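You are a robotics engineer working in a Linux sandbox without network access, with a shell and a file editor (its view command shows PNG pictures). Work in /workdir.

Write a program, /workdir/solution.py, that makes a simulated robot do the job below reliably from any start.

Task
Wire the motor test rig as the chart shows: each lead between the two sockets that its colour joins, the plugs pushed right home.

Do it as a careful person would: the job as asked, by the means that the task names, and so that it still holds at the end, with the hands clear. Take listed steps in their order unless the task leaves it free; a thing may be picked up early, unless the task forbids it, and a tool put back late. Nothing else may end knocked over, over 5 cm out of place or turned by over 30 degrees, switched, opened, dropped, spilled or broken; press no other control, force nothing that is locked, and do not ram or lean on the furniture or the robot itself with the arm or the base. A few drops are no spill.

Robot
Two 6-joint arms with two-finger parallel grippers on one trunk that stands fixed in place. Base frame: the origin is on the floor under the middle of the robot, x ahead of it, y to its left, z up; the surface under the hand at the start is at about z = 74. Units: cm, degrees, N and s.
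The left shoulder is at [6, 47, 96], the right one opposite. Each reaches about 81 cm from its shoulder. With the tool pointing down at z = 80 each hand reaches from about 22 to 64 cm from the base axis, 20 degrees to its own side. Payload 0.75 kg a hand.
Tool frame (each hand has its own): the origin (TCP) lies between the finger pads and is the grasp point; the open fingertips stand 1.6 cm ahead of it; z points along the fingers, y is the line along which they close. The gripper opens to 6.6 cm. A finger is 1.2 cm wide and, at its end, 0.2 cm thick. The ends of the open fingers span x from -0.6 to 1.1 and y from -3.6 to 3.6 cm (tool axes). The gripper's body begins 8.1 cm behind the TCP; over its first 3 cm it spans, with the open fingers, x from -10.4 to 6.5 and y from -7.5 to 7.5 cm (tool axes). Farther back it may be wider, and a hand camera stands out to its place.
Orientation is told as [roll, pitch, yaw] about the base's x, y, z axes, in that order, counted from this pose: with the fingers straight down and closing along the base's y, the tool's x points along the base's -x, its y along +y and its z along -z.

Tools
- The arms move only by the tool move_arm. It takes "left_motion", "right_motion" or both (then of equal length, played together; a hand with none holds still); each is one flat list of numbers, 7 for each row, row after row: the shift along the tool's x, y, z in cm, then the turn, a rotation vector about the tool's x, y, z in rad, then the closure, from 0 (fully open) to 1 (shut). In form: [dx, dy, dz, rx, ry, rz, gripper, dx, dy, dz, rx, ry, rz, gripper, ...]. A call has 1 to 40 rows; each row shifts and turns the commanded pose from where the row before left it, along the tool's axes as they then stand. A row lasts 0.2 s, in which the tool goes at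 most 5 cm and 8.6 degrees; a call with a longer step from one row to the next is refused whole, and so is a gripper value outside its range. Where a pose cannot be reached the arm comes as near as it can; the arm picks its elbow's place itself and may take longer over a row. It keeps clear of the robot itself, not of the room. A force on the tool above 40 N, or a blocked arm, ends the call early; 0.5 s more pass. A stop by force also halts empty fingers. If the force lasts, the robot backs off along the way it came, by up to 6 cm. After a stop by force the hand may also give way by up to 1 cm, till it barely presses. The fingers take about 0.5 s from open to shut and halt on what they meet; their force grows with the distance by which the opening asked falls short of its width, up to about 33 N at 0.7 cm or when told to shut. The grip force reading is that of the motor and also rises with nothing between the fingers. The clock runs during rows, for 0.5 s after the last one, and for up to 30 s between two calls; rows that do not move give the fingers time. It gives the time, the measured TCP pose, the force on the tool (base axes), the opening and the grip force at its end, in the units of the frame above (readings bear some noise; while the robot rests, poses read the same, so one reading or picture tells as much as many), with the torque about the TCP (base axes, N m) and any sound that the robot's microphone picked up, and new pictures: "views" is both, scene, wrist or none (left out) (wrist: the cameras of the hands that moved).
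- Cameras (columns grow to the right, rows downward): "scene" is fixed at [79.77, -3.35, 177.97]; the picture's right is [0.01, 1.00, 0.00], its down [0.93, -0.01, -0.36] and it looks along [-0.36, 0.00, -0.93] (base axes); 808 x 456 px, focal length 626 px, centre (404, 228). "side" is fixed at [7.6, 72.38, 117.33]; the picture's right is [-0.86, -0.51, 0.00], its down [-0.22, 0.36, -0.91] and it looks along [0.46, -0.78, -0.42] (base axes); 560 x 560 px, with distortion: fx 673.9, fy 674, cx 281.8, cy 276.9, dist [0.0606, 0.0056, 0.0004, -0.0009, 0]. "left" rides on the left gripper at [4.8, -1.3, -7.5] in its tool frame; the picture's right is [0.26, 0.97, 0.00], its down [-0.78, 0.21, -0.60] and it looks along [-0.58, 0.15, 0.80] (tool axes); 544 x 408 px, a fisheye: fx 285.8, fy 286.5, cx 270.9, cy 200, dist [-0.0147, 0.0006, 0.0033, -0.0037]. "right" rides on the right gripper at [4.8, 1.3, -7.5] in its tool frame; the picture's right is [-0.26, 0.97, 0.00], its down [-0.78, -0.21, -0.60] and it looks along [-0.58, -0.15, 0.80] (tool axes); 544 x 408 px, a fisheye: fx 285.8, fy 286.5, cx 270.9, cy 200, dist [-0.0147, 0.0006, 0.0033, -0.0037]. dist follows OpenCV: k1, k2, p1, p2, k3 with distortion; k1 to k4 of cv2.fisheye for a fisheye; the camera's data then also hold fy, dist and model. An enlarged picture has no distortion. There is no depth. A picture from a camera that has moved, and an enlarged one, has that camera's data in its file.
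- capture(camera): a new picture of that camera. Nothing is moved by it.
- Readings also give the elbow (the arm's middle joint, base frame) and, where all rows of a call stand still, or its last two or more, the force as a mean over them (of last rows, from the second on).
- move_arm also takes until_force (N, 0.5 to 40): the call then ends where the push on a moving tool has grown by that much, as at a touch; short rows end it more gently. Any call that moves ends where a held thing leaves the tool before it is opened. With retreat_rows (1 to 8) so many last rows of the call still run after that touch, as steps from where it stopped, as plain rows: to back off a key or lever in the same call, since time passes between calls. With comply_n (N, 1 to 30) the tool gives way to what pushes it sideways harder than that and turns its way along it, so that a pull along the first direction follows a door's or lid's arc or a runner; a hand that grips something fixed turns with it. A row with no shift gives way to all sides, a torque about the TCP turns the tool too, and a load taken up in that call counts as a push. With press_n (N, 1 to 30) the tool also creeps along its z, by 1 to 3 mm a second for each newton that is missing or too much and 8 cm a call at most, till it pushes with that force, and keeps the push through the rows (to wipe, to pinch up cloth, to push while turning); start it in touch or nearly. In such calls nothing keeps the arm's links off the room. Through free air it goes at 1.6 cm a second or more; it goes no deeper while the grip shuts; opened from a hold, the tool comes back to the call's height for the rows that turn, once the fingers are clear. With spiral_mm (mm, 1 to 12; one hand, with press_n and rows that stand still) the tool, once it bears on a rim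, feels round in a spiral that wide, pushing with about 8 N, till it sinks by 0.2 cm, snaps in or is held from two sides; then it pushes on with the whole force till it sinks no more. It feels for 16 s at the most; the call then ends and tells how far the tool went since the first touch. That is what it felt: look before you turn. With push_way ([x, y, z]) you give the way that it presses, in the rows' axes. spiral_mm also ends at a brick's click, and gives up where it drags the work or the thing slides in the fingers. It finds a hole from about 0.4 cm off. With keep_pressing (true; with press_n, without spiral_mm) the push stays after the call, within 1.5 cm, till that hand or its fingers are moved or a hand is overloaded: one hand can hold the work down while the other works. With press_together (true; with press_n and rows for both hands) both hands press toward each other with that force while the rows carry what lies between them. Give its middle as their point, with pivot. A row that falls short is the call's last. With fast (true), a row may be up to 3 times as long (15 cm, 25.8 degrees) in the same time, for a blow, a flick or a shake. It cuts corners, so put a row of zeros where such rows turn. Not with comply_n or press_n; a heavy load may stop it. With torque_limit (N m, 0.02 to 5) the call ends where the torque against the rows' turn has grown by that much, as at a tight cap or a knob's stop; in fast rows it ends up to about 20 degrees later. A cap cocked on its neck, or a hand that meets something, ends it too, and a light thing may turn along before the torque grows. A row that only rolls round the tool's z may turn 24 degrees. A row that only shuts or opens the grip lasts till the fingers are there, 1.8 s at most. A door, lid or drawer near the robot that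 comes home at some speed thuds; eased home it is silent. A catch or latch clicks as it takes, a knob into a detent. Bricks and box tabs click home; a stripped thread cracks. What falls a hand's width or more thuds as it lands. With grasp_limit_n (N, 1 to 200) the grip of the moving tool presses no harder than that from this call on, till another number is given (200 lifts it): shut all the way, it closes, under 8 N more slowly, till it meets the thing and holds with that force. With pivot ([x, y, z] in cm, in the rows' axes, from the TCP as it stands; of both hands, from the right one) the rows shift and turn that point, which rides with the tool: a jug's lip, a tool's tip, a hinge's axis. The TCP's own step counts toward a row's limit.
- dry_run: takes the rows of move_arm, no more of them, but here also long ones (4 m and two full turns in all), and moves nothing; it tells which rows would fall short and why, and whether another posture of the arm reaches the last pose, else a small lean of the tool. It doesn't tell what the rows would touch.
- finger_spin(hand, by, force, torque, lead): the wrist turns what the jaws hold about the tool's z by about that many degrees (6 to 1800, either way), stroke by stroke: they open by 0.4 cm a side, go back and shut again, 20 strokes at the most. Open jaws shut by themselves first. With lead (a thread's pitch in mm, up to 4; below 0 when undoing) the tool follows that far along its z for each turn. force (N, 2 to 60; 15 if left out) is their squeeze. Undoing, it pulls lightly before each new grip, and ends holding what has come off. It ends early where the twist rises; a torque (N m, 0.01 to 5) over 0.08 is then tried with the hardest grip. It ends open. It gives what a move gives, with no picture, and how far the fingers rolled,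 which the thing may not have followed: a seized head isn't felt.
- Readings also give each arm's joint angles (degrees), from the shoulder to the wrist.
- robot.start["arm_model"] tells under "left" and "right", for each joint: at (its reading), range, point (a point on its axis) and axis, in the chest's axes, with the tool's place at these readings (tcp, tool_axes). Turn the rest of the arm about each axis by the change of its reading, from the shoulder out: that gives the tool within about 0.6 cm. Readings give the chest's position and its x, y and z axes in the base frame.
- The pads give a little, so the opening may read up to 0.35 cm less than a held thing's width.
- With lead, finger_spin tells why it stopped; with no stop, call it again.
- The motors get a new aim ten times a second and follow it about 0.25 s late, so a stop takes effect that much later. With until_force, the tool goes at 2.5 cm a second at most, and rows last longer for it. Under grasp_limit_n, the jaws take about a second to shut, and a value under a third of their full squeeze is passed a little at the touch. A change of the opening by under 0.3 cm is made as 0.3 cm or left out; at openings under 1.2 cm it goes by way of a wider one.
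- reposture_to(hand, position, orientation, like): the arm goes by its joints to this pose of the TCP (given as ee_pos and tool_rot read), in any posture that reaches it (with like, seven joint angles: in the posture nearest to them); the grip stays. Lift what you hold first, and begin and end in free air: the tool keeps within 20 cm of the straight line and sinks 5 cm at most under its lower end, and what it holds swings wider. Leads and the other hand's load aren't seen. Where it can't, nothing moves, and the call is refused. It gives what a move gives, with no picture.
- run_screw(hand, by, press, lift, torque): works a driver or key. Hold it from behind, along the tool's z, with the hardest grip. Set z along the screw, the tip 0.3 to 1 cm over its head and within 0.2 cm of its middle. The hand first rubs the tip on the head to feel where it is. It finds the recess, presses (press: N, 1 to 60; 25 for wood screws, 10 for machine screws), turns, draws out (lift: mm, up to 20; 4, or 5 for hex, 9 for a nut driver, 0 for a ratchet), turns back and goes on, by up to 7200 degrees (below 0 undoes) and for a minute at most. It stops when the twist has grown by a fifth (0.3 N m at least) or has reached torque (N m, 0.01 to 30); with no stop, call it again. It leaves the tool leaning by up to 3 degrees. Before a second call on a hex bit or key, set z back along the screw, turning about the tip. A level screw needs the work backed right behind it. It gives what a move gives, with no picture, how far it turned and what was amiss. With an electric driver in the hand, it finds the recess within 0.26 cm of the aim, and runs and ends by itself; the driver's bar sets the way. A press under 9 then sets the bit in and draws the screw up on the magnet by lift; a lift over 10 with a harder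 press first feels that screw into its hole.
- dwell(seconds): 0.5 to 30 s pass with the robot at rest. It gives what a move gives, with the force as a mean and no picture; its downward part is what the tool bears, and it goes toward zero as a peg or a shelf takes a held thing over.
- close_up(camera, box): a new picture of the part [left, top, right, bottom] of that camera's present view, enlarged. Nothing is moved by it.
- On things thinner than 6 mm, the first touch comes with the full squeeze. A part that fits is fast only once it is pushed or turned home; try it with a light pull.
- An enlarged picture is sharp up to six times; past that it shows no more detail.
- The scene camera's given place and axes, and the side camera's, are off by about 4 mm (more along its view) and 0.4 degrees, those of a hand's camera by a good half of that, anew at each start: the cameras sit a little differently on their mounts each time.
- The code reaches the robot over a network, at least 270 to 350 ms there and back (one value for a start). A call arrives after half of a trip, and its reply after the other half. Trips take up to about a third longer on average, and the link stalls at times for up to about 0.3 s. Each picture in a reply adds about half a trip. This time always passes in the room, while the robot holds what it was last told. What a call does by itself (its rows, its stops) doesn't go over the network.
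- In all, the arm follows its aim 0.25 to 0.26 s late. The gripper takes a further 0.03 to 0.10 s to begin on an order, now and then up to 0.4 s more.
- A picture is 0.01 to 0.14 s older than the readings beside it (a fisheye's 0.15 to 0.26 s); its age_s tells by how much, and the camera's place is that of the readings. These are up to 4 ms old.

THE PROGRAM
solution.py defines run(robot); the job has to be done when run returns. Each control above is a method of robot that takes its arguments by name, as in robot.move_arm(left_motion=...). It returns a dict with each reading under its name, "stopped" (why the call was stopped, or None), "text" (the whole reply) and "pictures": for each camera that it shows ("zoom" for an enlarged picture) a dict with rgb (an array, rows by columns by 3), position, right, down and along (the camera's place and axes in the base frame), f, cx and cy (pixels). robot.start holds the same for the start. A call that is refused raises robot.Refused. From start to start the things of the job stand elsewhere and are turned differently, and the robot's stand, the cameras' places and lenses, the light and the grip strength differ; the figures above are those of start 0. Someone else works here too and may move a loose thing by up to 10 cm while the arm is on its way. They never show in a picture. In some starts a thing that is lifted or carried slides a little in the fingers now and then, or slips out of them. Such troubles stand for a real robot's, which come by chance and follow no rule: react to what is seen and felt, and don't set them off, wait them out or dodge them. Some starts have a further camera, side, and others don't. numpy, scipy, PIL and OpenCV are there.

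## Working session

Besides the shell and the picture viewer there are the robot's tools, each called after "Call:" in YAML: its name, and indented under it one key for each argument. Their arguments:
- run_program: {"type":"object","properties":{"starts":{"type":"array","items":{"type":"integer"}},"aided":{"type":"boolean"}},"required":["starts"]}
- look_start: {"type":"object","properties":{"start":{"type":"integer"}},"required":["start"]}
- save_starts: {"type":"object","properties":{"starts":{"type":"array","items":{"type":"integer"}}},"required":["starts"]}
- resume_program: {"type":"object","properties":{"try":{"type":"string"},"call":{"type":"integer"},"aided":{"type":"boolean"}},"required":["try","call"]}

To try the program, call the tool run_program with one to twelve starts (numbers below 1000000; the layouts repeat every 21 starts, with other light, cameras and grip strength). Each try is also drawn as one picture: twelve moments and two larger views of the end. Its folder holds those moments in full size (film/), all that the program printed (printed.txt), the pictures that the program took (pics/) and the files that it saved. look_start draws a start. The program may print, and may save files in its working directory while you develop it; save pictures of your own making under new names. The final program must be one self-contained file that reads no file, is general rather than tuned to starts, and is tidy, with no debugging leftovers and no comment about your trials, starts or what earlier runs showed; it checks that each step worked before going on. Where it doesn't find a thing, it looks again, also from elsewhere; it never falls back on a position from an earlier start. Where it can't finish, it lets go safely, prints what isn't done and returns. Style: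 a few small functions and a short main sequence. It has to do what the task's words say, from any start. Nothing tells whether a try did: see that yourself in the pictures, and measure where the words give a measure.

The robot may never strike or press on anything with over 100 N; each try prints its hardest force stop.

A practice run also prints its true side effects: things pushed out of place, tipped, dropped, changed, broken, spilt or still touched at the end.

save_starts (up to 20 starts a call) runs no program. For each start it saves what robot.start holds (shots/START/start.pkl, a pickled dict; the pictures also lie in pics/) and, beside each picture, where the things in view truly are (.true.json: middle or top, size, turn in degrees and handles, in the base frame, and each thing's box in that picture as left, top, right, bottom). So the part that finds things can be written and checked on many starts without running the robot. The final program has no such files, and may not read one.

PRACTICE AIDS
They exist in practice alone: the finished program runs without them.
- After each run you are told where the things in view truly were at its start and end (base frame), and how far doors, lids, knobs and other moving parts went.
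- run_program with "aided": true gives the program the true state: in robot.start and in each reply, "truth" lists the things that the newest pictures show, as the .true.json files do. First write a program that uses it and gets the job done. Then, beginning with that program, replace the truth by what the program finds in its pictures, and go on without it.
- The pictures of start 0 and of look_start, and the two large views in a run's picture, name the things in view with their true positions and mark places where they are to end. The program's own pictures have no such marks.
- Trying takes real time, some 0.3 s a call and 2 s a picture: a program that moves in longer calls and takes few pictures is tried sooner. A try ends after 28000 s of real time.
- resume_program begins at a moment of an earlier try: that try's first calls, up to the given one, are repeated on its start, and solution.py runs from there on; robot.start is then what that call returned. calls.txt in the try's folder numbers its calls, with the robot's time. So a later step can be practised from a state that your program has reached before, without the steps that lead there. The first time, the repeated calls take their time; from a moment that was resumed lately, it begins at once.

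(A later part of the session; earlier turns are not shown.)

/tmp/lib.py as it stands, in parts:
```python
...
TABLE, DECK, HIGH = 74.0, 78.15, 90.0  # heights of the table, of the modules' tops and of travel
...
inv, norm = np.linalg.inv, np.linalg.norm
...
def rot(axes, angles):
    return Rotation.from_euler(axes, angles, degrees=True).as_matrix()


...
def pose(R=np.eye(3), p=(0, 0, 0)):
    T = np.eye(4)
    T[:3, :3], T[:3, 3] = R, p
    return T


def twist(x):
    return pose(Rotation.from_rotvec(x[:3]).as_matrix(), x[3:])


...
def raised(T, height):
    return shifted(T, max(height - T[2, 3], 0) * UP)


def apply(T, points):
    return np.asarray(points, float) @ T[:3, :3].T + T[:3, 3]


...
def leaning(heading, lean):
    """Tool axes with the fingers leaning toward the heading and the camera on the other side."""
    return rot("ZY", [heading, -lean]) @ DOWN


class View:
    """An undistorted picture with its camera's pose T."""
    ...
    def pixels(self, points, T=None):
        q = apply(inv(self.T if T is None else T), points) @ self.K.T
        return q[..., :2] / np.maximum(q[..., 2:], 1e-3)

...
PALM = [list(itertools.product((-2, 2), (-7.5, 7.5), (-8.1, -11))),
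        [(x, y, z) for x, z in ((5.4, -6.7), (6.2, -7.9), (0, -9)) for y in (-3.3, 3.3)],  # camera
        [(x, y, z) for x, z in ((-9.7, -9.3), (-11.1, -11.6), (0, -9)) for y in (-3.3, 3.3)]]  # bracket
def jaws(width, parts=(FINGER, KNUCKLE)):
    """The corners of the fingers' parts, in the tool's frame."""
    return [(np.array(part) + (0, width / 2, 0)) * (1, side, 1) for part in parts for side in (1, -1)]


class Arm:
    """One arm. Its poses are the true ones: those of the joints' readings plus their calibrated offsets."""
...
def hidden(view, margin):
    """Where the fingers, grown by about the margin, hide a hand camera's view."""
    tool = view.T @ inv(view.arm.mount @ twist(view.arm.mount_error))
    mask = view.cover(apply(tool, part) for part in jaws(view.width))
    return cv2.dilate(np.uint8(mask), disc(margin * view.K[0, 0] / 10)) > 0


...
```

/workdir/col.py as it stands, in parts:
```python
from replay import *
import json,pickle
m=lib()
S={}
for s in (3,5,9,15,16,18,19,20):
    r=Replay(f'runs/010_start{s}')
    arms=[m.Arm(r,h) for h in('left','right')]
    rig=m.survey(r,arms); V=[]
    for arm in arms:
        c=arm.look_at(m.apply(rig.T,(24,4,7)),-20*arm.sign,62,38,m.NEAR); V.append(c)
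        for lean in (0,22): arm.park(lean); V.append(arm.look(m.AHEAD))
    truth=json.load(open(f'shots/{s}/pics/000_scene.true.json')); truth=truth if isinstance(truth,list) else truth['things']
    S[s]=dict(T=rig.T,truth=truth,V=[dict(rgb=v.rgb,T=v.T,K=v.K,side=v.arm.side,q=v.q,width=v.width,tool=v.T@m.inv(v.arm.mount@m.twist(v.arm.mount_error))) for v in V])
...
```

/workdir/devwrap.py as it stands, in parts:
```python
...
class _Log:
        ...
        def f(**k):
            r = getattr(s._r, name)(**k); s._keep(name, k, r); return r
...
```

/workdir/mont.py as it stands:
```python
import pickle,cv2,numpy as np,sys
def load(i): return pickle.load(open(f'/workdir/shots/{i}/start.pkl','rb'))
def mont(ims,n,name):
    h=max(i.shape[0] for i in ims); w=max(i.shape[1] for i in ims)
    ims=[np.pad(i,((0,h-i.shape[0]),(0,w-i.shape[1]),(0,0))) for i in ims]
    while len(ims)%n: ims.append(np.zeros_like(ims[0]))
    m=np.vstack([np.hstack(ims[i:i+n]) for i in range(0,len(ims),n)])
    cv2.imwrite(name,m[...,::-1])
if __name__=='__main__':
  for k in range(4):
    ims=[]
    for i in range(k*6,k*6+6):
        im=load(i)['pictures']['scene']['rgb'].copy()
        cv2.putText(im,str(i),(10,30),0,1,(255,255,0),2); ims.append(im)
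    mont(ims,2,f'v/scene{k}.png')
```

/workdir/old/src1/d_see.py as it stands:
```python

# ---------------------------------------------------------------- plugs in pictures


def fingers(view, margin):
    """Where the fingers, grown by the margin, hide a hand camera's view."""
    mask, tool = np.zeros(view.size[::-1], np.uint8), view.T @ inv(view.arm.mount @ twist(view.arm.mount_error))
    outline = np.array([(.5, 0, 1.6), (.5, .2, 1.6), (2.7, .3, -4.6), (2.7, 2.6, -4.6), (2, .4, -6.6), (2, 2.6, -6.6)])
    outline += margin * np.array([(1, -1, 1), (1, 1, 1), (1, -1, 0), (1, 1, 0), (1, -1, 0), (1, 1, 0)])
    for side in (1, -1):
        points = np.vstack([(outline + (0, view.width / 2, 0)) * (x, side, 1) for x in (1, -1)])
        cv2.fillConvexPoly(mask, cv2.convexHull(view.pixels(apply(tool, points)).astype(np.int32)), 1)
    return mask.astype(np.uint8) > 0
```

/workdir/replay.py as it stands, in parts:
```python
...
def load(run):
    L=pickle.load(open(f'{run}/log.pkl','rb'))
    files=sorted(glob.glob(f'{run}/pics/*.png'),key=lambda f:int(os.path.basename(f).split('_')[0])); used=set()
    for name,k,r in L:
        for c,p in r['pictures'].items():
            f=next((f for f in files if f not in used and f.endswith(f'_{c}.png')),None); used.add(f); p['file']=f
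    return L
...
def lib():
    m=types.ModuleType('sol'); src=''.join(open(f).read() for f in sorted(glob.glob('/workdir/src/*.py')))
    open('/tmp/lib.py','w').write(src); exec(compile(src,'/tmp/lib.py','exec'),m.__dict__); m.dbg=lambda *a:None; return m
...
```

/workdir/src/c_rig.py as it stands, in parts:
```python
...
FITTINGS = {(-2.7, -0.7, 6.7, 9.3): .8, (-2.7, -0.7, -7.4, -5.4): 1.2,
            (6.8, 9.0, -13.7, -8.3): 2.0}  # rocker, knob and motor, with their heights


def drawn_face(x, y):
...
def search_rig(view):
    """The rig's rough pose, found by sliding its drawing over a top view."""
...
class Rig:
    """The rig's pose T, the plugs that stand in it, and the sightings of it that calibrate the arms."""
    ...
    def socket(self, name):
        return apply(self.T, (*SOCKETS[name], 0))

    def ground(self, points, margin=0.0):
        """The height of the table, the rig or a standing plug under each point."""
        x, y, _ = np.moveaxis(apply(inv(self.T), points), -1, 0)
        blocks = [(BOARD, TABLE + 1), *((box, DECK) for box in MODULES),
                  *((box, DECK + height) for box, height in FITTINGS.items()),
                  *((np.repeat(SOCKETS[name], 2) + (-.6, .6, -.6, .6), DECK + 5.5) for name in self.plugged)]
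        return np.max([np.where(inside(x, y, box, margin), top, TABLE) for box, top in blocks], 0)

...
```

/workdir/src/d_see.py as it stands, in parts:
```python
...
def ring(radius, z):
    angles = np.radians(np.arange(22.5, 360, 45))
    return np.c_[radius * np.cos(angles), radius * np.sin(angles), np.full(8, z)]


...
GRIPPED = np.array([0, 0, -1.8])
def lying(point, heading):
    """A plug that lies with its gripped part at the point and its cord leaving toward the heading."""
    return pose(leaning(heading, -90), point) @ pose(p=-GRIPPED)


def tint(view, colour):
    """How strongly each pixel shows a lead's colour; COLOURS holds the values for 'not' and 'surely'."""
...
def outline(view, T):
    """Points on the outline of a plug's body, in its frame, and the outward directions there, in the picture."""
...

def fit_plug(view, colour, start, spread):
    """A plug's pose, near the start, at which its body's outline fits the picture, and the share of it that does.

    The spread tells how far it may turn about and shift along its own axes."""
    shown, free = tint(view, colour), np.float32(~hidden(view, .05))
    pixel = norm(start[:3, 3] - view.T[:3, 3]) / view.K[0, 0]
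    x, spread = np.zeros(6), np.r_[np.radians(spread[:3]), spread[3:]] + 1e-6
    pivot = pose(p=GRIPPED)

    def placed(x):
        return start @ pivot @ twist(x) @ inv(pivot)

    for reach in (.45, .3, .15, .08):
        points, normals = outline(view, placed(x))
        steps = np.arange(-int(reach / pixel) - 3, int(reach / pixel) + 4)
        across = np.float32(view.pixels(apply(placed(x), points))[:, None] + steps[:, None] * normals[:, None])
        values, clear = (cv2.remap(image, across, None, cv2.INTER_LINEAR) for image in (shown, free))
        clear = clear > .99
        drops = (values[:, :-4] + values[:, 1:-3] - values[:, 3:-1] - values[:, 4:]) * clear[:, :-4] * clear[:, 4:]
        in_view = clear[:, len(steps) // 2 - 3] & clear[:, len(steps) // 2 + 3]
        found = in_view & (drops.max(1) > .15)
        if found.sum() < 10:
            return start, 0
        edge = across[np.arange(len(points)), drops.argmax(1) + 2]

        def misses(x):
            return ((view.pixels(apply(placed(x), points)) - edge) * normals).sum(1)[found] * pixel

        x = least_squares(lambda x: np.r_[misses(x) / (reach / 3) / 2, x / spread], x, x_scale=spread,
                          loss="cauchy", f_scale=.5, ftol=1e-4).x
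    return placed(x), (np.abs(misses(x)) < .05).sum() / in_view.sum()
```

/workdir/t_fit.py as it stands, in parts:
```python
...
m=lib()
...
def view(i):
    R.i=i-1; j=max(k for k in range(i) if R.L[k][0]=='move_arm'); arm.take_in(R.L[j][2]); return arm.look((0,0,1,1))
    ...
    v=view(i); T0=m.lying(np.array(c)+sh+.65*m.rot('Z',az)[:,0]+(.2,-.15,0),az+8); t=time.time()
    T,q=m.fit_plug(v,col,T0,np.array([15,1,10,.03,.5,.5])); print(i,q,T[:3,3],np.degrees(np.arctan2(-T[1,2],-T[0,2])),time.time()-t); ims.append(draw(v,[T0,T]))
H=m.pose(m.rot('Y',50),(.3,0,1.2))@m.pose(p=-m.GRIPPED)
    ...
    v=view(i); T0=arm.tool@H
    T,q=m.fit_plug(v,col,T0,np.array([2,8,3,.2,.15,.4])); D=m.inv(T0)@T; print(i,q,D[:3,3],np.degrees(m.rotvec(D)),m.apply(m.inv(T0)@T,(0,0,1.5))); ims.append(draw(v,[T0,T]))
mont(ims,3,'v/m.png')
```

View /workdir/v/m.png

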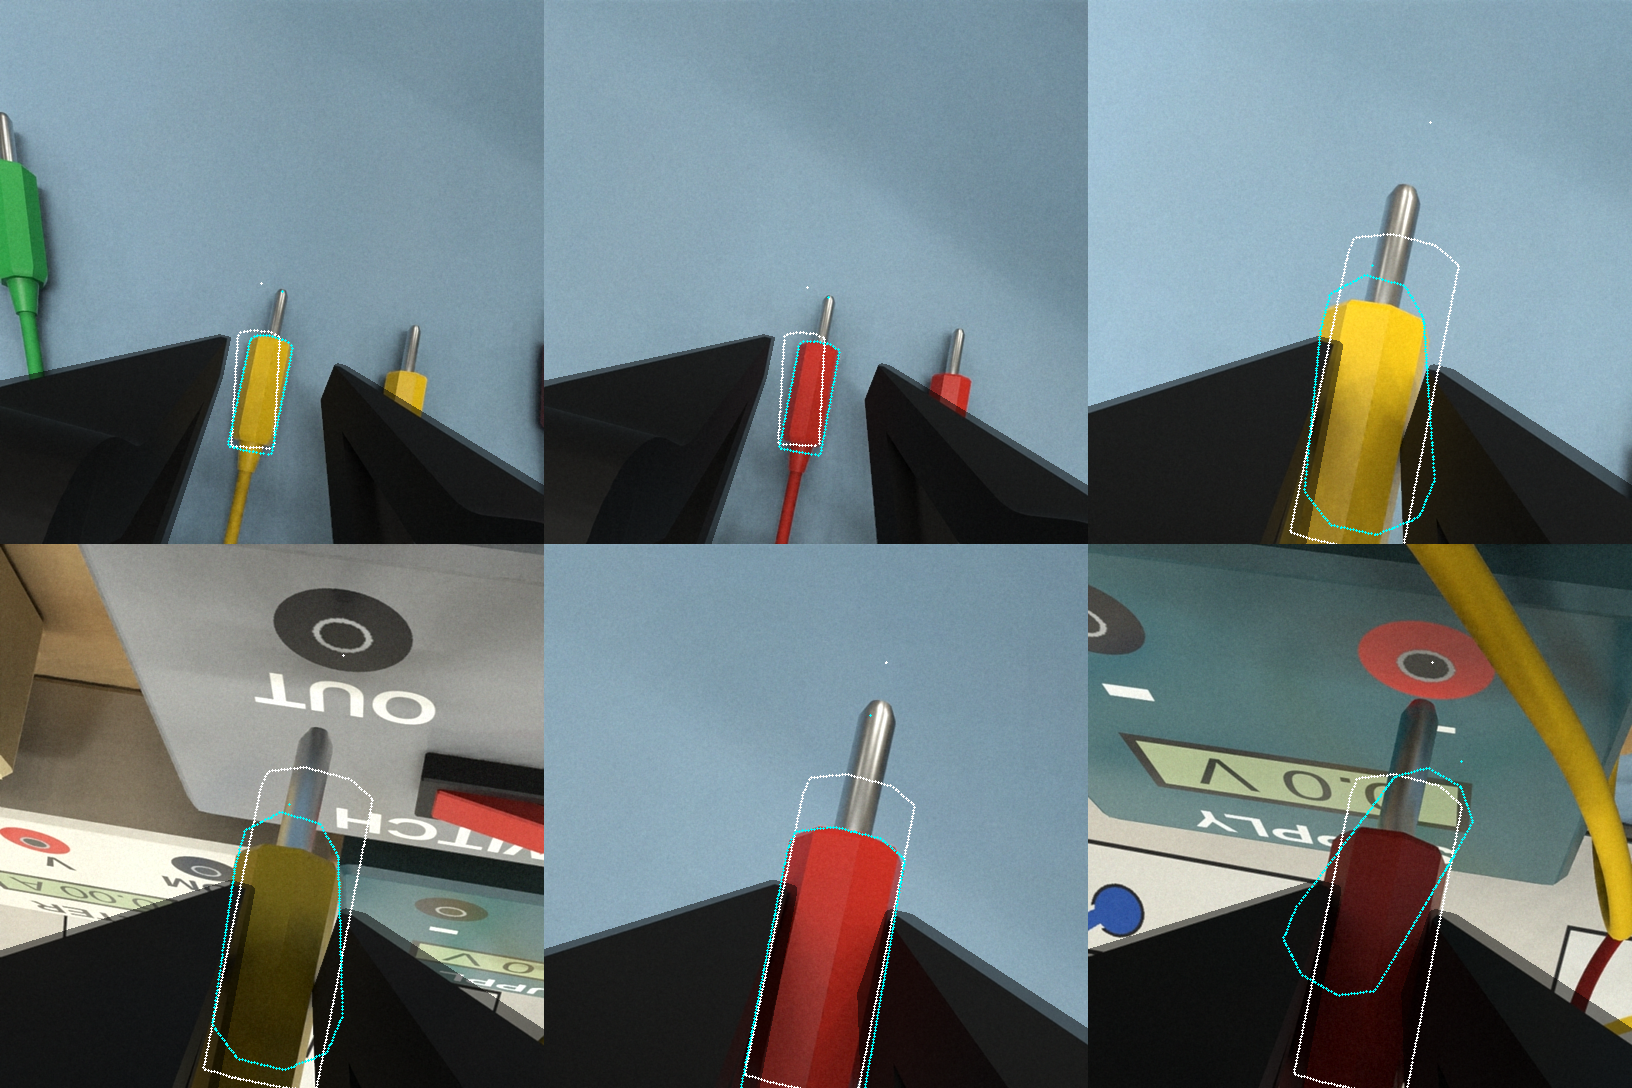

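```bash
cd /workdir && python3 - <<'E'
s=open('src/d_see.py').read()
i=s.index('def fit_plug')
s=s[:i]+'''def fit_plug(view, colour, start, spread):
    """The share of a plug's outline that fits the picture, and its pose, sought near the start.

    The spread tells how far it may turn about and shift along its own axes."""
    shown, free = tint(view, colour), np.float32(~hidden(view, .05))
    pixel = norm(start[:3, 3] - view.T[:3, 3]) / view.K[0, 0]
    spread, pivot = np.r_[np.radians(spread[:3]), spread[3:]], pose(p=GRIPPED)

    def placed(x):
        return start @ pivot @ twist(x) @ inv(pivot)

    def fit(x):
        for reach in (.4, .25, .12, .06):
            points, normals = outline(view, placed(x))
            steps = np.arange(-int(reach / pixel) - 3, int(reach / pixel) + 4)
            across = np.float32(view.pixels(apply(placed(x), points))[:, None] + steps[:, None] * normals[:, None])
            values, clear = (cv2.remap(image, across, None, cv2.INTER_LINEAR) for image in (shown, free))
            drops = values[:, :-4] + values[:, 1:-3] - values[:, 3:-1] - values[:, 4:]
            drops *= (clear[:, :-4] + clear[:, 4:]) > 1.99
            in_view = clear[:, len(steps) // 2 - 3] + clear[:, len(steps) // 2 + 3] > 1.99
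            found, edge = in_view & (drops.max(1) > .15), across[np.arange(len(points)), drops.argmax(1) + 2]

            def misses(x):
                return ((view.pixels(apply(placed(x), points)) - edge) * normals).sum(1)[found] * pixel

            x = least_squares(lambda x: np.r_[np.tanh(2.5 * misses(x) / reach) / 2, x / spread], x,
                              x_scale=spread, ftol=1e-4).x
        return (np.abs(misses(x)) < max(.03, 1.5 * pixel)).sum() / (in_view.sum() + 5), x

    fits = [fit(np.r_[0, 0, 0, 0, 0, along * spread[5]]) for along in (0, -1.2, 1.2)]
    share, x = max(fits, key=lambda f: f[0] - .01 * norm(f[1] / spread) ** 2)
    return share, placed(x)
'''
open('src/d_see.py','w').write(s)
s=open('t_fit.py').read()
s=s.replace('T,q=m.fit','q,T=m.fit').replace('[2,8,3,.2,.15,.4]','[2,8,2,.2,.1,.5]')
s+='''
import json
t=json.load(open('shots/0/pics/000_scene.true.json')); print([x for x in (t if isinstance(t,list) else t['things']) if 'red' in x['name']])
for r in (.57,.595,.62,.65):
  for l in (2.9,3,3.1):
    m.BODY=np.vstack([m.ring(r,0),m.ring(r,-l)]); o=[]
    for i,col,c,az in ((25,'yellow',(41.2,19.6,74.55),12),(55,'red',(36.9,28.4,74.55),19)):
        v=view(i); T0=m.lying(np.array(c)+sh+.65*m.rot('Z',az)[:,0]+(.2,-.15,0),az+8)
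        q,T=m.fit_plug(v,col,T0,np.array([15,1,10,.5,.5,.5])); o+=[q,T[2,3]]
    print(r,l,np.array(o))
'''
open('t_fit.py','w').write(s)
E
python3 t_fit.py
```

```text
[128. 156. 171.]
25 0.7211538461538461 [41.51 18.92 74.59] 11.801746244097572 0.05653810501098633
55 0.74 [37.28 27.7  74.6 ] 19.341469171602498 0.0425875186920166
31 0.8395061728395061 [-0.23 -0.11 -0.64] [-0.62 -2.09 -0.19] [-0.29 -0.09  0.86]
39 0.8028169014084507 [-0.33 -0.09 -0.76] [ 0.91 -7.49 -0.11] [-0.53 -0.12  0.72]
61 0.8157894736842105 [ 0.25 -0.05 -0.61] [0.7  2.33 0.95] [ 0.31 -0.06  0.89]
69 0.8289473684210527 [-0.24 -0.07 -0.51] [ 0.77 -3.56 -0.26] [-0.33 -0.09  0.99]
[{'name': 'red lead', 'centre': [46.6, 34.1, 74.2], 'corners': [[54.1, 35.5, 74.2], [53.4, 37.6, 74.2], [37.8, 33.2, 74.6], [39.2, 29.2, 74.6]], 'top_z': 74.6, 'box': [589, 226, 650, 318]}, {'name': 'red plug', 'centre': [35.5, 32.4, 74.6], 'size': [1.1, 1.1, 5.3], 'yaw': -71.0, 'tilt': 90, 'foot_top_z': [74.0, 75.1], 'box': [597, 200, 612, 226]}, {'name': 'red plug', 'centre': [36.9, 28.4, 74.6], 'size': [1.1, 1.1, 5.3], 'yaw': -71.0, 'tilt': 90, 'foot_top_z': [74.0, 75.1], 'box': [576, 207, 591, 234]}]
0.57 2.9 [ 0.71 75.1   0.75 74.89]
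0.57 3 [ 0.7  75.17  0.69 74.99]
0.57 3.1 [ 0.68 75.12  0.69 75.08]
0.595 2.9 [ 0.73 74.85  0.73 74.85]
0.595 3 [ 0.71 74.75  0.74 74.55]
0.595 3.1 [ 0.7  74.88  0.71 74.64]
0.62 2.9 [ 0.77 74.33  0.81 74.1 ]
0.62 3 [ 0.73 74.58  0.74 74.46]
0.62 3.1 [ 0.72 74.72  0.7  74.5 ]
0.65 2.9 [ 0.81 74.14  0.81 74.14]
0.65 3 [ 0.71 74.49  0.75 74.09]
0.65 3.1 [ 0.69 74.46  0.72 74.15]
```

```bash
cd /workdir && python3 - <<'E'
import cv2,numpy as np
im=cv2.imread('v/m.png')
a=[im[250:420,1088+220:1088+390],im[544+250:544+420,220:390],im[544+250:544+420,544+220:544+390],im[544+250:544+420,1088+220:1088+390]]
cv2.imwrite('v/m2.png',cv2.resize(np.hstack(a),None,fx=2.3,fy=2.3,interpolation=cv2.INTER_CUBIC))
E
```

```text
(no output)
```

View /workdir/v/m2.png

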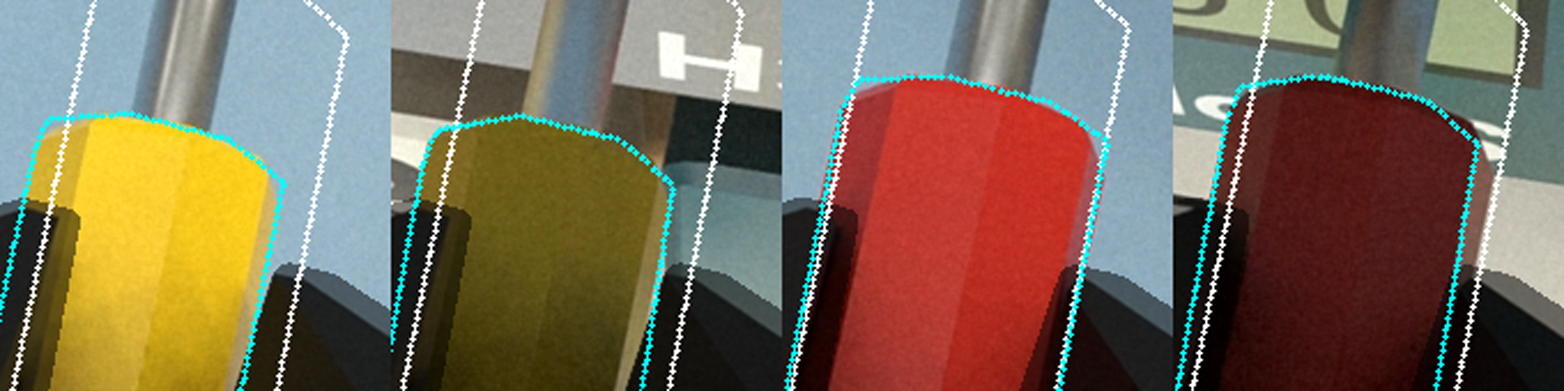

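```bash
cd /workdir && python3 - <<'E'
s=open('src/d_see.py').read()
s=s.replace('''    shown, free = tint(view, colour), np.float32(~hidden(view, .05))
    pixel''','''    shown, free = tint(view, colour), np.float32(~hidden(view, .05))
    rgb = cv2.GaussianBlur(np.sqrt(np.float32(view.rgb)), (0, 0), .8)
    pixel''')
s=s.replace('''            values, clear = (cv2.remap(image, across, None, cv2.INTER_LINEAR) for image in (shown, free))
            drops = values[:, :-4] + values[:, 1:-3] - values[:, 3:-1] - values[:, 4:]
''','''            values, clear = (cv2.remap(image, across, None, cv2.INTER_LINEAR)
                             for image in (shown if reach > .2 else rgb, free))
            drops = values[:, :-4] + values[:, 1:-3] - values[:, 3:-1] - values[:, 4:]
            drops = drops if reach > .2 else norm(drops, axis=2) / 10
''')
open('src/d_see.py','w').write(s)
s=open('src/c_rig.py').read()
s=s.replace('''            (6.8, 9.0, -13.7, -8.3): 2.0}  # rocker, knob and motor, with their heights
''','''            (6.8, 9.0, -13.7, -8.3): 2.0}  # rocker, knob and motor, with their heights
SURROUNDINGS = {(-99, -28, -99, 99): 4, (14, 99, -33, 33): 12, (-99, 99, -99, -47): 0}  # the stand, chart and trays
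''')
s=s.replace('''                  *((box, DECK + height) for box, height in FITTINGS.items()),''','''                  *((box, DECK + height) for box, height in {**FITTINGS, **SURROUNDINGS}.items()),''')
open('src/c_rig.py','w').write(s)
E
cat > src/e_plan.py <<'E'


# ---------------------------------------------------------------- choosing poses

PINCH = np.array([.3, 0, 1.2])  # where a plug's axis passes between the fingers
AJAR = 2.3  # the opening with which the fingers go round a plug
ROOMY = .45  # a pose of this merit is good enough


def hold(tilt=50, flip=0, roll=0):
    """A held plug's pose in the tool's frame; by default, the hold in which it is plugged in."""
    return pose(rot("ZXY", [roll, flip, -tilt]).T, PINCH) @ pose(p=-GRIPPED)


HOLDS = [hold(tilt, flip, roll) for tilt in range(50, 141, 15) for flip in (0, 180) for roll in (0, -20, 20)]
HAND = np.vstack([np.linspace(a, b, int(norm(b - a)) + 2) for part in (*jaws(AJAR), *PALM)
                  for a, b in itertools.combinations(np.array(part, float), 2)])


def backed(tool, by):
    return tool @ pose(p=(0, 0, -by))


def merit(rig, arm, tool):
    """The room that the hand has at a pose, in cm, unless the joints' ease there is less."""
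    ease = min(arm.ease(T) for T in (tool, backed(tool, 5), raised(tool, HIGH))) / 10
    if ease <= 0:
        return ease
    points, share = apply(tool, HAND), np.clip((1.6 - HAND[:, 2]) / 6, 0, 1)
    for room in (1.5, 1, .7, .5, .3, .1):
        if (points[:, 2] > rig.ground(points, room * (.3 + .7 * share)) + room * share - .45 * (1 - share)).all():
            return min(room, ease) + ease / 100
    return 0


def best_seat(rig, arm, name, held):
    """The merit and the pose of the tool that best seats a held plug in a socket."""
    tools = [pose(leaning(heading, 0), rig.socket(name)) @ inv(held) for heading in range(-110, 111, 10)]
    return max(((merit(rig, arm, tool), tool) for tool in tools), key=lambda option: option[0])
E
python3 t_fit.py | head -7
cat > t_plan.py <<'E'
from replay import *
import json,time
from mont import load as ld
m=lib()
class R: pass
RY={}
def setup(s):
    r=R(); r.start=ld(s); arms=[m.Arm(r,k) for k in ('left','right')]
    sc,T=m.search_rig(m.View(r.start['pictures']['scene'])); rig=m.Rig(T,arms)
    th={}
    for f in glob.glob(f'shots/{s}/pics/*.true.json'):
        t=json.load(open(f))
        for x in (t if isinstance(t,list) else t['things']):
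            if x['name'].endswith('plug'): th[(x['name'],*x['centre'])]=x
    return rig,arms,list(th.values())
ORDER=[('yellow','SWITCH OUT'),('yellow','METER A'),('green','METER COM'),('green','SPEED LOW'),('blue','MOTOR +'),('blue','SPEED WIPER'),('black','MOTOR -'),('black','SUPPLY -'),('red','SUPPLY +'),('red','SWITCH IN')]
if __name__=='__main__':
  for s in range(21):
    rig,arms,th=setup(s); line=f'{s:2} y={rig.T[1,3]:5.1f} '
    for c in m.COLOURS:
        line+=c[:3]+':'
        for x in th:
            if x['name']==c+' plug':
                P=m.lying(np.array(x['centre'])+.65*m.rot('Z',x['yaw']+90)[:,0],x['yaw']+90)
                line+='%.1f/%.1f '%tuple(max(0,m.merit(rig,a,P@m.inv(m.hold()))) for a in arms)
    print(line); line='      '; t=time.time()
    for c,n in ORDER:
        o=[m.best_seat(rig,a,n,m.hold()) for a in arms]; rig.plugged[n]=c
        line+=n.split()[1]+':'+'/'.join('-' if q<=0 else '%.1f@%d'%(q,round(np.degrees(np.arctan2(T[1,2],T[0,2])))) for q,T in o)+' '
    print(line)
  print(time.time()-t,len(m.HAND))
E
python3 t_plan.py
```

```text
[128. 156. 171.]
25 0.6568627450980392 [41.26 18.84 74.6 ] 12.267342594126259 0.06364130973815918
55 0.72 [37.29 27.71 74.6 ] 19.24463267626576 0.04404091835021973
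31 0.7605633802816901 [-0.28 -0.11 -0.66] [ 0.67 -5.49 -0.08] [-0.42 -0.12  0.83]
39 0.8311688311688312 [-0.24 -0.1  -0.74] [-0.79 -1.53 -0.34] [-0.28 -0.08  0.76]
61 0.8289473684210527 [ 0.27 -0.05 -0.61] [0.59 3.13 0.88] [ 0.35 -0.06  0.89]
69 0.6842105263157895 [-0.01 -0.09 -0.55] [1.16 0.42 0.2 ] [-0.   -0.12  0.95]
 0 y=-10.0 red:1.5/0.0 1.5/0.0 yel:1.1/0.0 0.7/0.0 gre:1.2/0.0 0.1/0.0 blu:0.0/0.0 0.0/0.0 bla:0.0/0.0 0.0/0.0 
      OUT:1.5@-20/1.5@90 A:-/1.5@-10 COM:0.5@-60/0.5@20 LOW:0.7@-30/1.5@90 +:-/1.5@60 WIPER:-/1.5@90 -:-/1.5@70 -:1.3@-70/0.7@90 +:1.5@-70/0.3@10 IN:1.5@-10/1.3@-10 
 1 y= -6.0 red:0.2/0.0 0.0/0.0 yel:1.5/0.0 1.5/0.0 gre:0.0/0.0 0.0/0.0 blu:0.0/0.0 0.0/0.0 bla:0.0/1.5 0.0/1.5 
      OUT:1.5@-10/1.5@10 A:-/1.5@0 COM:1.0@-70/0.5@20 LOW:1.2@-20/1.5@90 +:-/1.3@60 WIPER:0.2@-90/1.5@90 -:-/1.5@70 -:1.5@-70/0.1@90 +:1.5@-80/- IN:1.5@-90/1.0@0 
 2 y=-11.3 red:0.0/0.0 0.0/0.0 yel:0.0/0.0 0.0/0.0 gre:0.0/0.0 0.0/0.0 blu:0.0/0.0 0.0/0.0 bla:0.0/1.5 0.0/1.5 
      OUT:1.5@-20/1.5@0 A:-/1.5@-10 COM:0.4@-70/0.5@20 LOW:0.7@-40/1.5@-10 +:-/1.2@60 WIPER:-/1.5@100 -:-/1.5@70 -:1.4@-70/0.7@90 +:1.5@-80/0.7@0 IN:1.5@-90/1.5@-10 
 3 y= -5.3 red:0.0/0.0 0.0/0.0 yel:1.5/0.0 1.5/0.0 gre:1.1/0.0 0.1/0.0 blu:0.0/0.0 0.0/0.0 bla:0.0/0.7 0.0/0.0 
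      OUT:1.5@-90/1.5@90 A:0.2@-60/1.5@0 COM:1.1@-80/0.5@20 LOW:1.5@-20/1.5@0 +:-/1.2@60 WIPER:0.7@-90/1.5@100 -:-/1.5@70 -:1.5@-80/0.4@90 +:1.5@-80/- IN:1.5@-90/1.0@0 
 4 y= -9.3 red:1.1/0.0 0.7/0.0 yel:0.0/0.0 0.0/0.0 gre:0.0/0.0 0.0/0.0 blu:0.0/0.0 0.0/1.0 bla:0.0/0.0 0.0/0.0 
      OUT:1.5@-90/1.5@90 A:-/1.5@-10 COM:0.8@-70/0.5@20 LOW:1.0@-30/1.5@-10 +:-/1.2@60 WIPER:0.1@-80/1.5@100 -:-/1.5@70 -:1.4@-70/0.7@90 +:1.5@-80/0.3@10 IN:1.5@-90/1.2@-10 
 5 y= -5.3 red:1.1/0.0 1.0/0.0 yel:0.1/0.0 0.0/0.0 gre:0.2/0.0 0.0/0.0 blu:0.0/1.4 0.0/1.5 bla:0.0/0.0 0.0/0.3 
      OUT:1.5@-90/1.5@90 A:0.2@-60/1.5@0 COM:1.1@-80/0.5@20 LOW:1.5@-20/1.5@0 +:-/1.2@60 WIPER:0.7@-90/1.5@100 -:-/1.5@70 -:1.5@-80/0.4@90 +:1.5@-80/- IN:1.5@-90/1.0@0 
 6 y= -5.3 red:0.2/0.0 0.0/0.0 yel:0.0/0.0 0.0/0.0 gre:0.0/0.0 0.0/0.0 blu:0.0/0.0 0.0/0.0 bla:0.0/0.1 0.0/0.2 
      OUT:1.5@-10/1.5@90 A:0.1@-50/1.5@0 COM:1.0@-70/0.5@20 LOW:1.4@-20/1.5@0 +:-/1.2@60 WIPER:0.5@-90/1.5@90 -:-/1.5@70 -:1.5@-70/0.1@90 +:1.5@-80/- IN:1.5@-90/0.9@0 
 7 y= -5.7 red:0.9/0.0 0.8/0.0 yel:0.0/0.0 0.0/0.0 gre:0.0/0.0 0.0/0.0 blu:0.0/0.9 0.0/1.2 bla:0.0/1.1 0.0/1.2 
      OUT:1.5@-90/1.5@90 A:0.2@-60/1.5@0 COM:1.1@-80/0.5@20 LOW:1.4@-20/1.5@0 +:-/1.1@60 WIPER:0.7@-90/1.5@100 -:-/1.5@70 -:1.5@-80/0.6@90 +:1.5@-80/- IN:1.5@-90/1.0@0 
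 8 y=  0.3 red:1.5/0.0 1.5/0.0 yel:0.0/0.0 0.0/0.0 gre:0.0/0.0 0.0/0.0 blu:0.0/0.9 0.0/1.2 bla:0.0/0.0 0.0/0.0 
      OUT:1.5@-90/1.5@20 A:1.1@-70/1.5@10 COM:1.5@-80/0.6@30 LOW:1.5@-10/1.5@90 +:-/1.0@70 WIPER:0.7@-90/1.5@90 -:-/1.5@70 -:1.5@-80/- +:1.5@-80/- IN:1.5@-90/0.7@90 
 9 y=-14.7 red:0.0/0.0 0.0/0.0 yel:0.0/0.0 0.0/0.0 gre:0.0/0.0 0.0/0.0 blu:0.0/0.0 0.0/0.0 bla:0.0/0.8 0.0/0.7 
      OUT:1.5@-80/1.5@90 A:-/1.5@-20 COM:-/0.3@90 LOW:-/1.5@-20 +:-/1.5@60 WIPER:-/1.5@100 -:-/1.5@70 -:0.7@-30/0.7@90 +:1.3@-70/0.7@0 IN:1.5@-20/1.5@-10 
10 y=  4.3 red:1.3/0.0 1.4/0.0 yel:0.1/0.0 0.0/0.0 gre:0.0/0.0 0.0/0.0 blu:0.0/0.0 0.0/0.0 bla:0.0/0.0 0.0/0.0 
      OUT:1.5@10/1.4@30 A:1.4@-70/1.5@10 COM:1.5@-80/0.7@30 LOW:1.5@-10/1.5@90 +:0.4@-10/1.0@70 WIPER:1.0@10/1.5@90 -:-/1.5@70 -:1.5@-80/- +:1.5@-80/- IN:1.5@-100/0.1@30 
11 y= -5.3 red:0.0/0.0 0.0/0.0 yel:0.0/0.0 0.0/0.0 gre:0.7/0.0 0.0/0.0 blu:0.0/0.0 0.0/0.0 bla:0.0/0.1 0.0/0.3 
      OUT:1.5@-90/1.5@90 A:0.2@-50/1.5@0 COM:1.0@-70/0.5@20 LOW:1.4@-20/1.5@0 +:-/1.2@60 WIPER:0.6@-90/1.5@90 -:-/1.5@70 -:1.5@-80/0.2@90 +:1.5@-80/- IN:1.5@-90/0.9@0 
12 y=-10.3 red:1.5/0.0 1.5/0.0 yel:0.4/0.0 0.2/0.0 gre:0.0/0.0 0.0/0.0 blu:0.0/0.0 0.0/0.1 bla:0.0/1.0 0.0/0.7 
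      OUT:1.5@-20/1.5@90 A:-/1.5@-10 COM:0.6@-60/0.5@20 LOW:0.7@-40/1.5@-10 +:-/1.5@60 WIPER:-/1.5@90 -:-/1.5@70 -:1.2@-70/0.7@90 +:1.5@-70/0.3@10 IN:1.5@-10/1.3@-10 
13 y= -5.3 red:1.1/0.0 0.3/0.0 yel:1.5/0.0 1.5/0.0 gre:1.3/0.0 0.1/0.0 blu:0.0/0.0 0.0/0.0 bla:0.0/1.1 0.0/1.4 
      OUT:1.5@-90/1.5@90 A:0.3@-60/1.5@0 COM:1.1@-80/0.5@20 LOW:1.5@-20/1.5@0 +:-/1.1@60 WIPER:0.7@-90/1.5@100 -:-/1.5@70 -:1.5@-80/0.5@90 +:1.5@-80/- IN:1.5@-90/1.0@0 
14 y= -6.0 red:1.5/0.0 1.5/0.0 yel:0.0/0.0 0.0/0.0 gre:0.0/0.0 0.0/0.0 blu:0.0/1.5 0.0/1.5 bla:0.0/0.0 0.0/0.0 
      OUT:1.5@-90/1.5@90 A:-/1.5@0 COM:1.0@-70/0.5@20 LOW:1.3@-20/1.5@90 +:-/1.3@60 WIPER:0.4@-90/1.5@90 -:-/1.5@70 -:1.5@-80/0.4@90 +:1.5@-80/- IN:1.5@-90/1.0@0 
15 y=-10.7 red:0.3/0.0 0.3/0.0 yel:0.0/0.0 0.0/0.0 gre:0.0/0.0 0.0/0.0 blu:0.0/0.0 0.0/0.0 bla:0.0/0.0 0.0/0.0 
      OUT:1.5@-20/1.5@90 A:-/1.5@-10 COM:0.5@-70/0.5@20 LOW:0.7@-30/1.5@-10 +:-/1.2@60 WIPER:-/1.5@100 -:-/1.5@70 -:1.4@-70/0.7@90 +:1.5@-80/0.7@0 IN:1.5@-90/1.5@-10 
16 y= -9.7 red:0.8/0.0 0.6/0.0 yel:0.0/0.0 0.0/0.0 gre:0.0/0.0 0.0/0.0 blu:0.0/0.0 0.0/0.0 bla:0.0/0.0 0.0/0.0 
      OUT:1.5@-20/1.5@90 A:-/1.5@-10 COM:0.7@-70/0.5@20 LOW:0.9@-30/1.5@-10 +:-/1.3@60 WIPER:-/1.5@100 -:-/1.5@70 -:1.4@-70/0.7@90 +:1.5@-80/0.3@10 IN:1.5@-90/1.3@-10 
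17 y= -5.7 red:1.5/0.0 1.5/0.0 yel:0.0/0.0 0.0/0.0 gre:0.0/0.0 0.0/0.0 blu:0.0/0.0 0.0/1.0 bla:0.0/0.1 0.0/0.2 
      OUT:1.5@-90/1.5@90 A:0.2@-60/1.5@0 COM:1.1@-80/0.5@20 LOW:1.4@-20/1.5@0 +:-/1.1@60 WIPER:0.7@-90/1.5@100 -:-/1.5@70 -:1.5@-80/0.6@90 +:1.5@-80/- IN:1.5@-90/1.0@0 
18 y=-11.0 red:1.2/0.0 1.2/0.0 yel:0.0/0.0 0.0/0.0 gre:0.7/0.0 0.0/0.0 blu:0.0/0.0 0.0/0.0 bla:0.0/1.5 0.0/1.5 
      OUT:1.5@-20/1.5@90 A:-/1.5@-10 COM:0.5@-60/0.5@20 LOW:0.7@-40/1.5@-10 +:-/1.4@60 WIPER:-/1.5@90 -:-/1.5@70 -:1.3@-70/0.7@90 +:1.5@-70/0.6@0 IN:1.5@-90/1.5@-10 
19 y= -5.0 red:0.7/0.0 0.7/0.0 yel:0.0/0.0 0.0/0.0 gre:0.0/0.0 0.0/0.0 blu:0.0/1.0 0.0/1.5 bla:0.0/1.5 0.0/1.5 
      OUT:1.5@-90/1.5@90 A:0.3@-40/1.5@0 COM:1.0@-80/0.5@20 LOW:1.5@-20/1.5@0 +:-/1.2@60 WIPER:0.7@-90/1.5@90 -:-/1.5@70 -:1.5@-80/0.2@90 +:1.5@-80/- IN:1.5@-90/0.9@0 
20 y= -5.7 red:0.0/0.0 0.0/0.0 yel:1.5/0.0 1.5/0.0 gre:0.0/0.0 0.0/0.0 blu:0.0/0.0 0.0/0.0 bla:0.0/0.5 0.0/0.9 
      OUT:1.5@-90/1.5@90 A:0.2@-50/1.5@0 COM:1.0@-70/0.5@20 LOW:1.4@-20/1.5@0 +:-/1.2@60 WIPER:0.6@-90/1.5@90 -:-/1.5@70 -:1.5@-80/0.4@90 +:1.5@-80/- IN:1.5@-90/1.0@0 
0.27521514892578125 1306
```

```bash
cd /workdir && cat > t_spots.py <<'E'
from t_plan import *
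for s in (0,10):
  rig,arms,th=setup(s); print(rig.T[:3,3])
  ys=range(45,-46,-5)
  for a in arms[1:] if s==0 else arms:
    print(a.side,'   '+''.join(f'{y:^9}' for y in ys))
    for x in range(60,23,-4):
        line=f'{x:7} '
        for y in ys:
            ok=[h for h in range(-180,180,15) if m.merit(rig,a,m.lying((x,y,74.55),h)@m.inv(m.hold()))>.9] if rig.ground(np.array([x,y,0]),1)<74.1 else None
            line+=f'{"#" if ok is None else "." if not ok else f"{ok[0]}:{ok[-1]}":^9}'
        print(line)
E
python3 t_spots.py
```

```text
[ 50.33 -10.    78.15]
right       45       40       35       30       25       20       15       10        5        0       -5       -10      -15      -20      -25      -30      -35      -40      -45   
     60     .        .        .        .        .        .        .        .        #        #        #        #        #        #        #    -135:-135-135:-135-135:150  135:150 
     56     .        .        .        .        .        .        .        .        #        #        #        #        #        #        #    -120:-105-135:165 -135:150  105:150 
     52     .        .        .        .        .        .        .        .        #        #        #        #        #        #        #    -120:165 -120:150 -135:150  75:135  
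     48     .        .        .        .        .        .        .        .        #        #        #        #        #        #        #    -120:165 -120:150  -45:150  45:135  
     44     .        .        .        .        .        .        .        .        #        #        #        #        #        #        #    -105:165 -105:150  -45:135  30:120  
     40     .        .        .        .        .        .        .    -150:-150-150:-150    .     150:150  135:150  120:150  -90:150  -90:150  -90:150  -90:135  -45:120  -15:120 
     36     .        .        .        .        .        .        .     -90:-90  -90:-90  -90:-90  -90:-90  -90:120  -90:120  -90:120  -90:120  -75:120  -90:120  -45:120  -15:105 
     32     .        .        .        .        .        .     -90:-90  -90:-75  -75:-60  -90:-75  -90:-75  -90:-75  -75:90   -75:90   -75:90   -60:90   -60:90   -45:90   -15:90  
     28     .        .        .        .        .        .        .     -60:-60  -60:-45  -60:-45  -60:-45  -60:-45  -60:-45  -60:60   -60:60   -45:60   -45:60   -45:60   -15:60  
     24     .        .        .        .        .        .        .        .     -30:-30  -30:-15   -30:0   -30:15   -30:30   -30:30   -30:30   -30:30   -30:30   -30:30   -15:30  
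[49.    4.33 78.15]
left       45       40       35       30       25       20       15       10        5        0       -5       -10      -15      -20      -25      -30      -35      -40      -45   
     60 -150:135 -150:135 -150:135 -165:135     .        #        #        #        #        #        #        #        .        .        .        .        .        .        #    
     56 -150:135 -150:135 -165:135 -165:120  120:120     #        #        #        #        #        #        #        .        .        .        .        .        .        #    
     52 -135:135 -150:135 -150:120 -165:120 -165:120     #        #        #        #        #        #        #        .        .        .        .        .        .        #    
     48 -135:135 -150:120 -150:120 -165:120 -165:120     #        #        #        #        #        #        #        .        .        .        .        .        .        #    
     44 -120:120 -135:120 -150:105 -165:105 -165:105     #        #        #        #        #        #        #        .        .        .        .        .        .        #    
     40 -120:105 -120:105  -135:90  -150:90  -165:90  -180:90 -180:-135-180:165 -180:165 -180:165  150:165  150:150     .        .        .        .        .        .        #    
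     36  -105:90  -120:90  -120:90  -120:75  -120:90  -120:90  -120:90  -120:90   90:90    90:90    90:90    90:90      .        .        .        .        .        .        #    
     32  -90:75   -105:75  -105:60  -105:60  -105:75  -105:75  -105:75   60:90    75:90    75:90    75:75    75:90    90:90      .        .        .        .        .        #    
     28  -60:60   -60:45   -60:45   -60:45   -60:60   -60:60    30:60    45:60    60:60    60:60    60:60    60:60      .        .        .        .        .        .        #    
     24  -45:30   -45:30   -45:30   -45:30   -45:45   -45:45   -45:45   -15:45    0:45     15:45    30:45    45:45      .        .        .        .        .        .        #    
right       45       40       35       30       25       20       15       10        5        0       -5       -10      -15      -20      -25      -30      -35      -40      -45   
     60     .        .        .        .        .        #        #        #        #        #        #        #        .    -180:165  135:165  135:165  135:150  135:135     #    
     56     .        .        .        .        .        #        #        #        #        #        #        #    -120:-120-180:165 -120:165  120:165  120:165  90:135      #    
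     52     .        .        .        .        .        #        #        #        #        #        #        #    -180:-75 -180:165 -120:165  105:165  90:150   75:135      #    
     48     .        .        .        .        .        #        #        #        #        #        #        #    -180:-60 -180:165 -120:165  90:165   75:150   60:135      #    
     44     .        .        .        .        .        #        #        #        #        #        #        #    -180:165 -180:165  -60:165  -30:165  60:150   45:135      #    
     40     .        .        .        .        .        .        .    -150:-150-165:-150-180:165 -180:165 -180:165 -180:165 -180:165  -60:165  -30:150   0:135   45:120      #    
     36     .        .        .        .        .        .        .     -90:-90  -90:-90  -90:-90  -90:-75  -90:120  -90:120  -90:120  -60:120  -30:120   0:120   45:120      #    
     32     .        .        .        .        .        .     -90:-90  -90:-75  -75:-75  -90:-60  -90:-45  -90:-15  -75:105  -75:105  -60:105  -30:105   0:105   45:105      #    
     28     .        .        .        .        .        .        .     -60:-60  -60:-60  -60:-45  -60:-30  -60:-15   -60:0   -60:60   -60:60   -30:60    0:60     45:60      #    
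     24     .        .        .        .        .        .        .     -45:-45  -45:-30  -45:-15   -45:0   -45:15   -45:45   -45:45   -45:45   -30:45    0:45     45:45      #    
```

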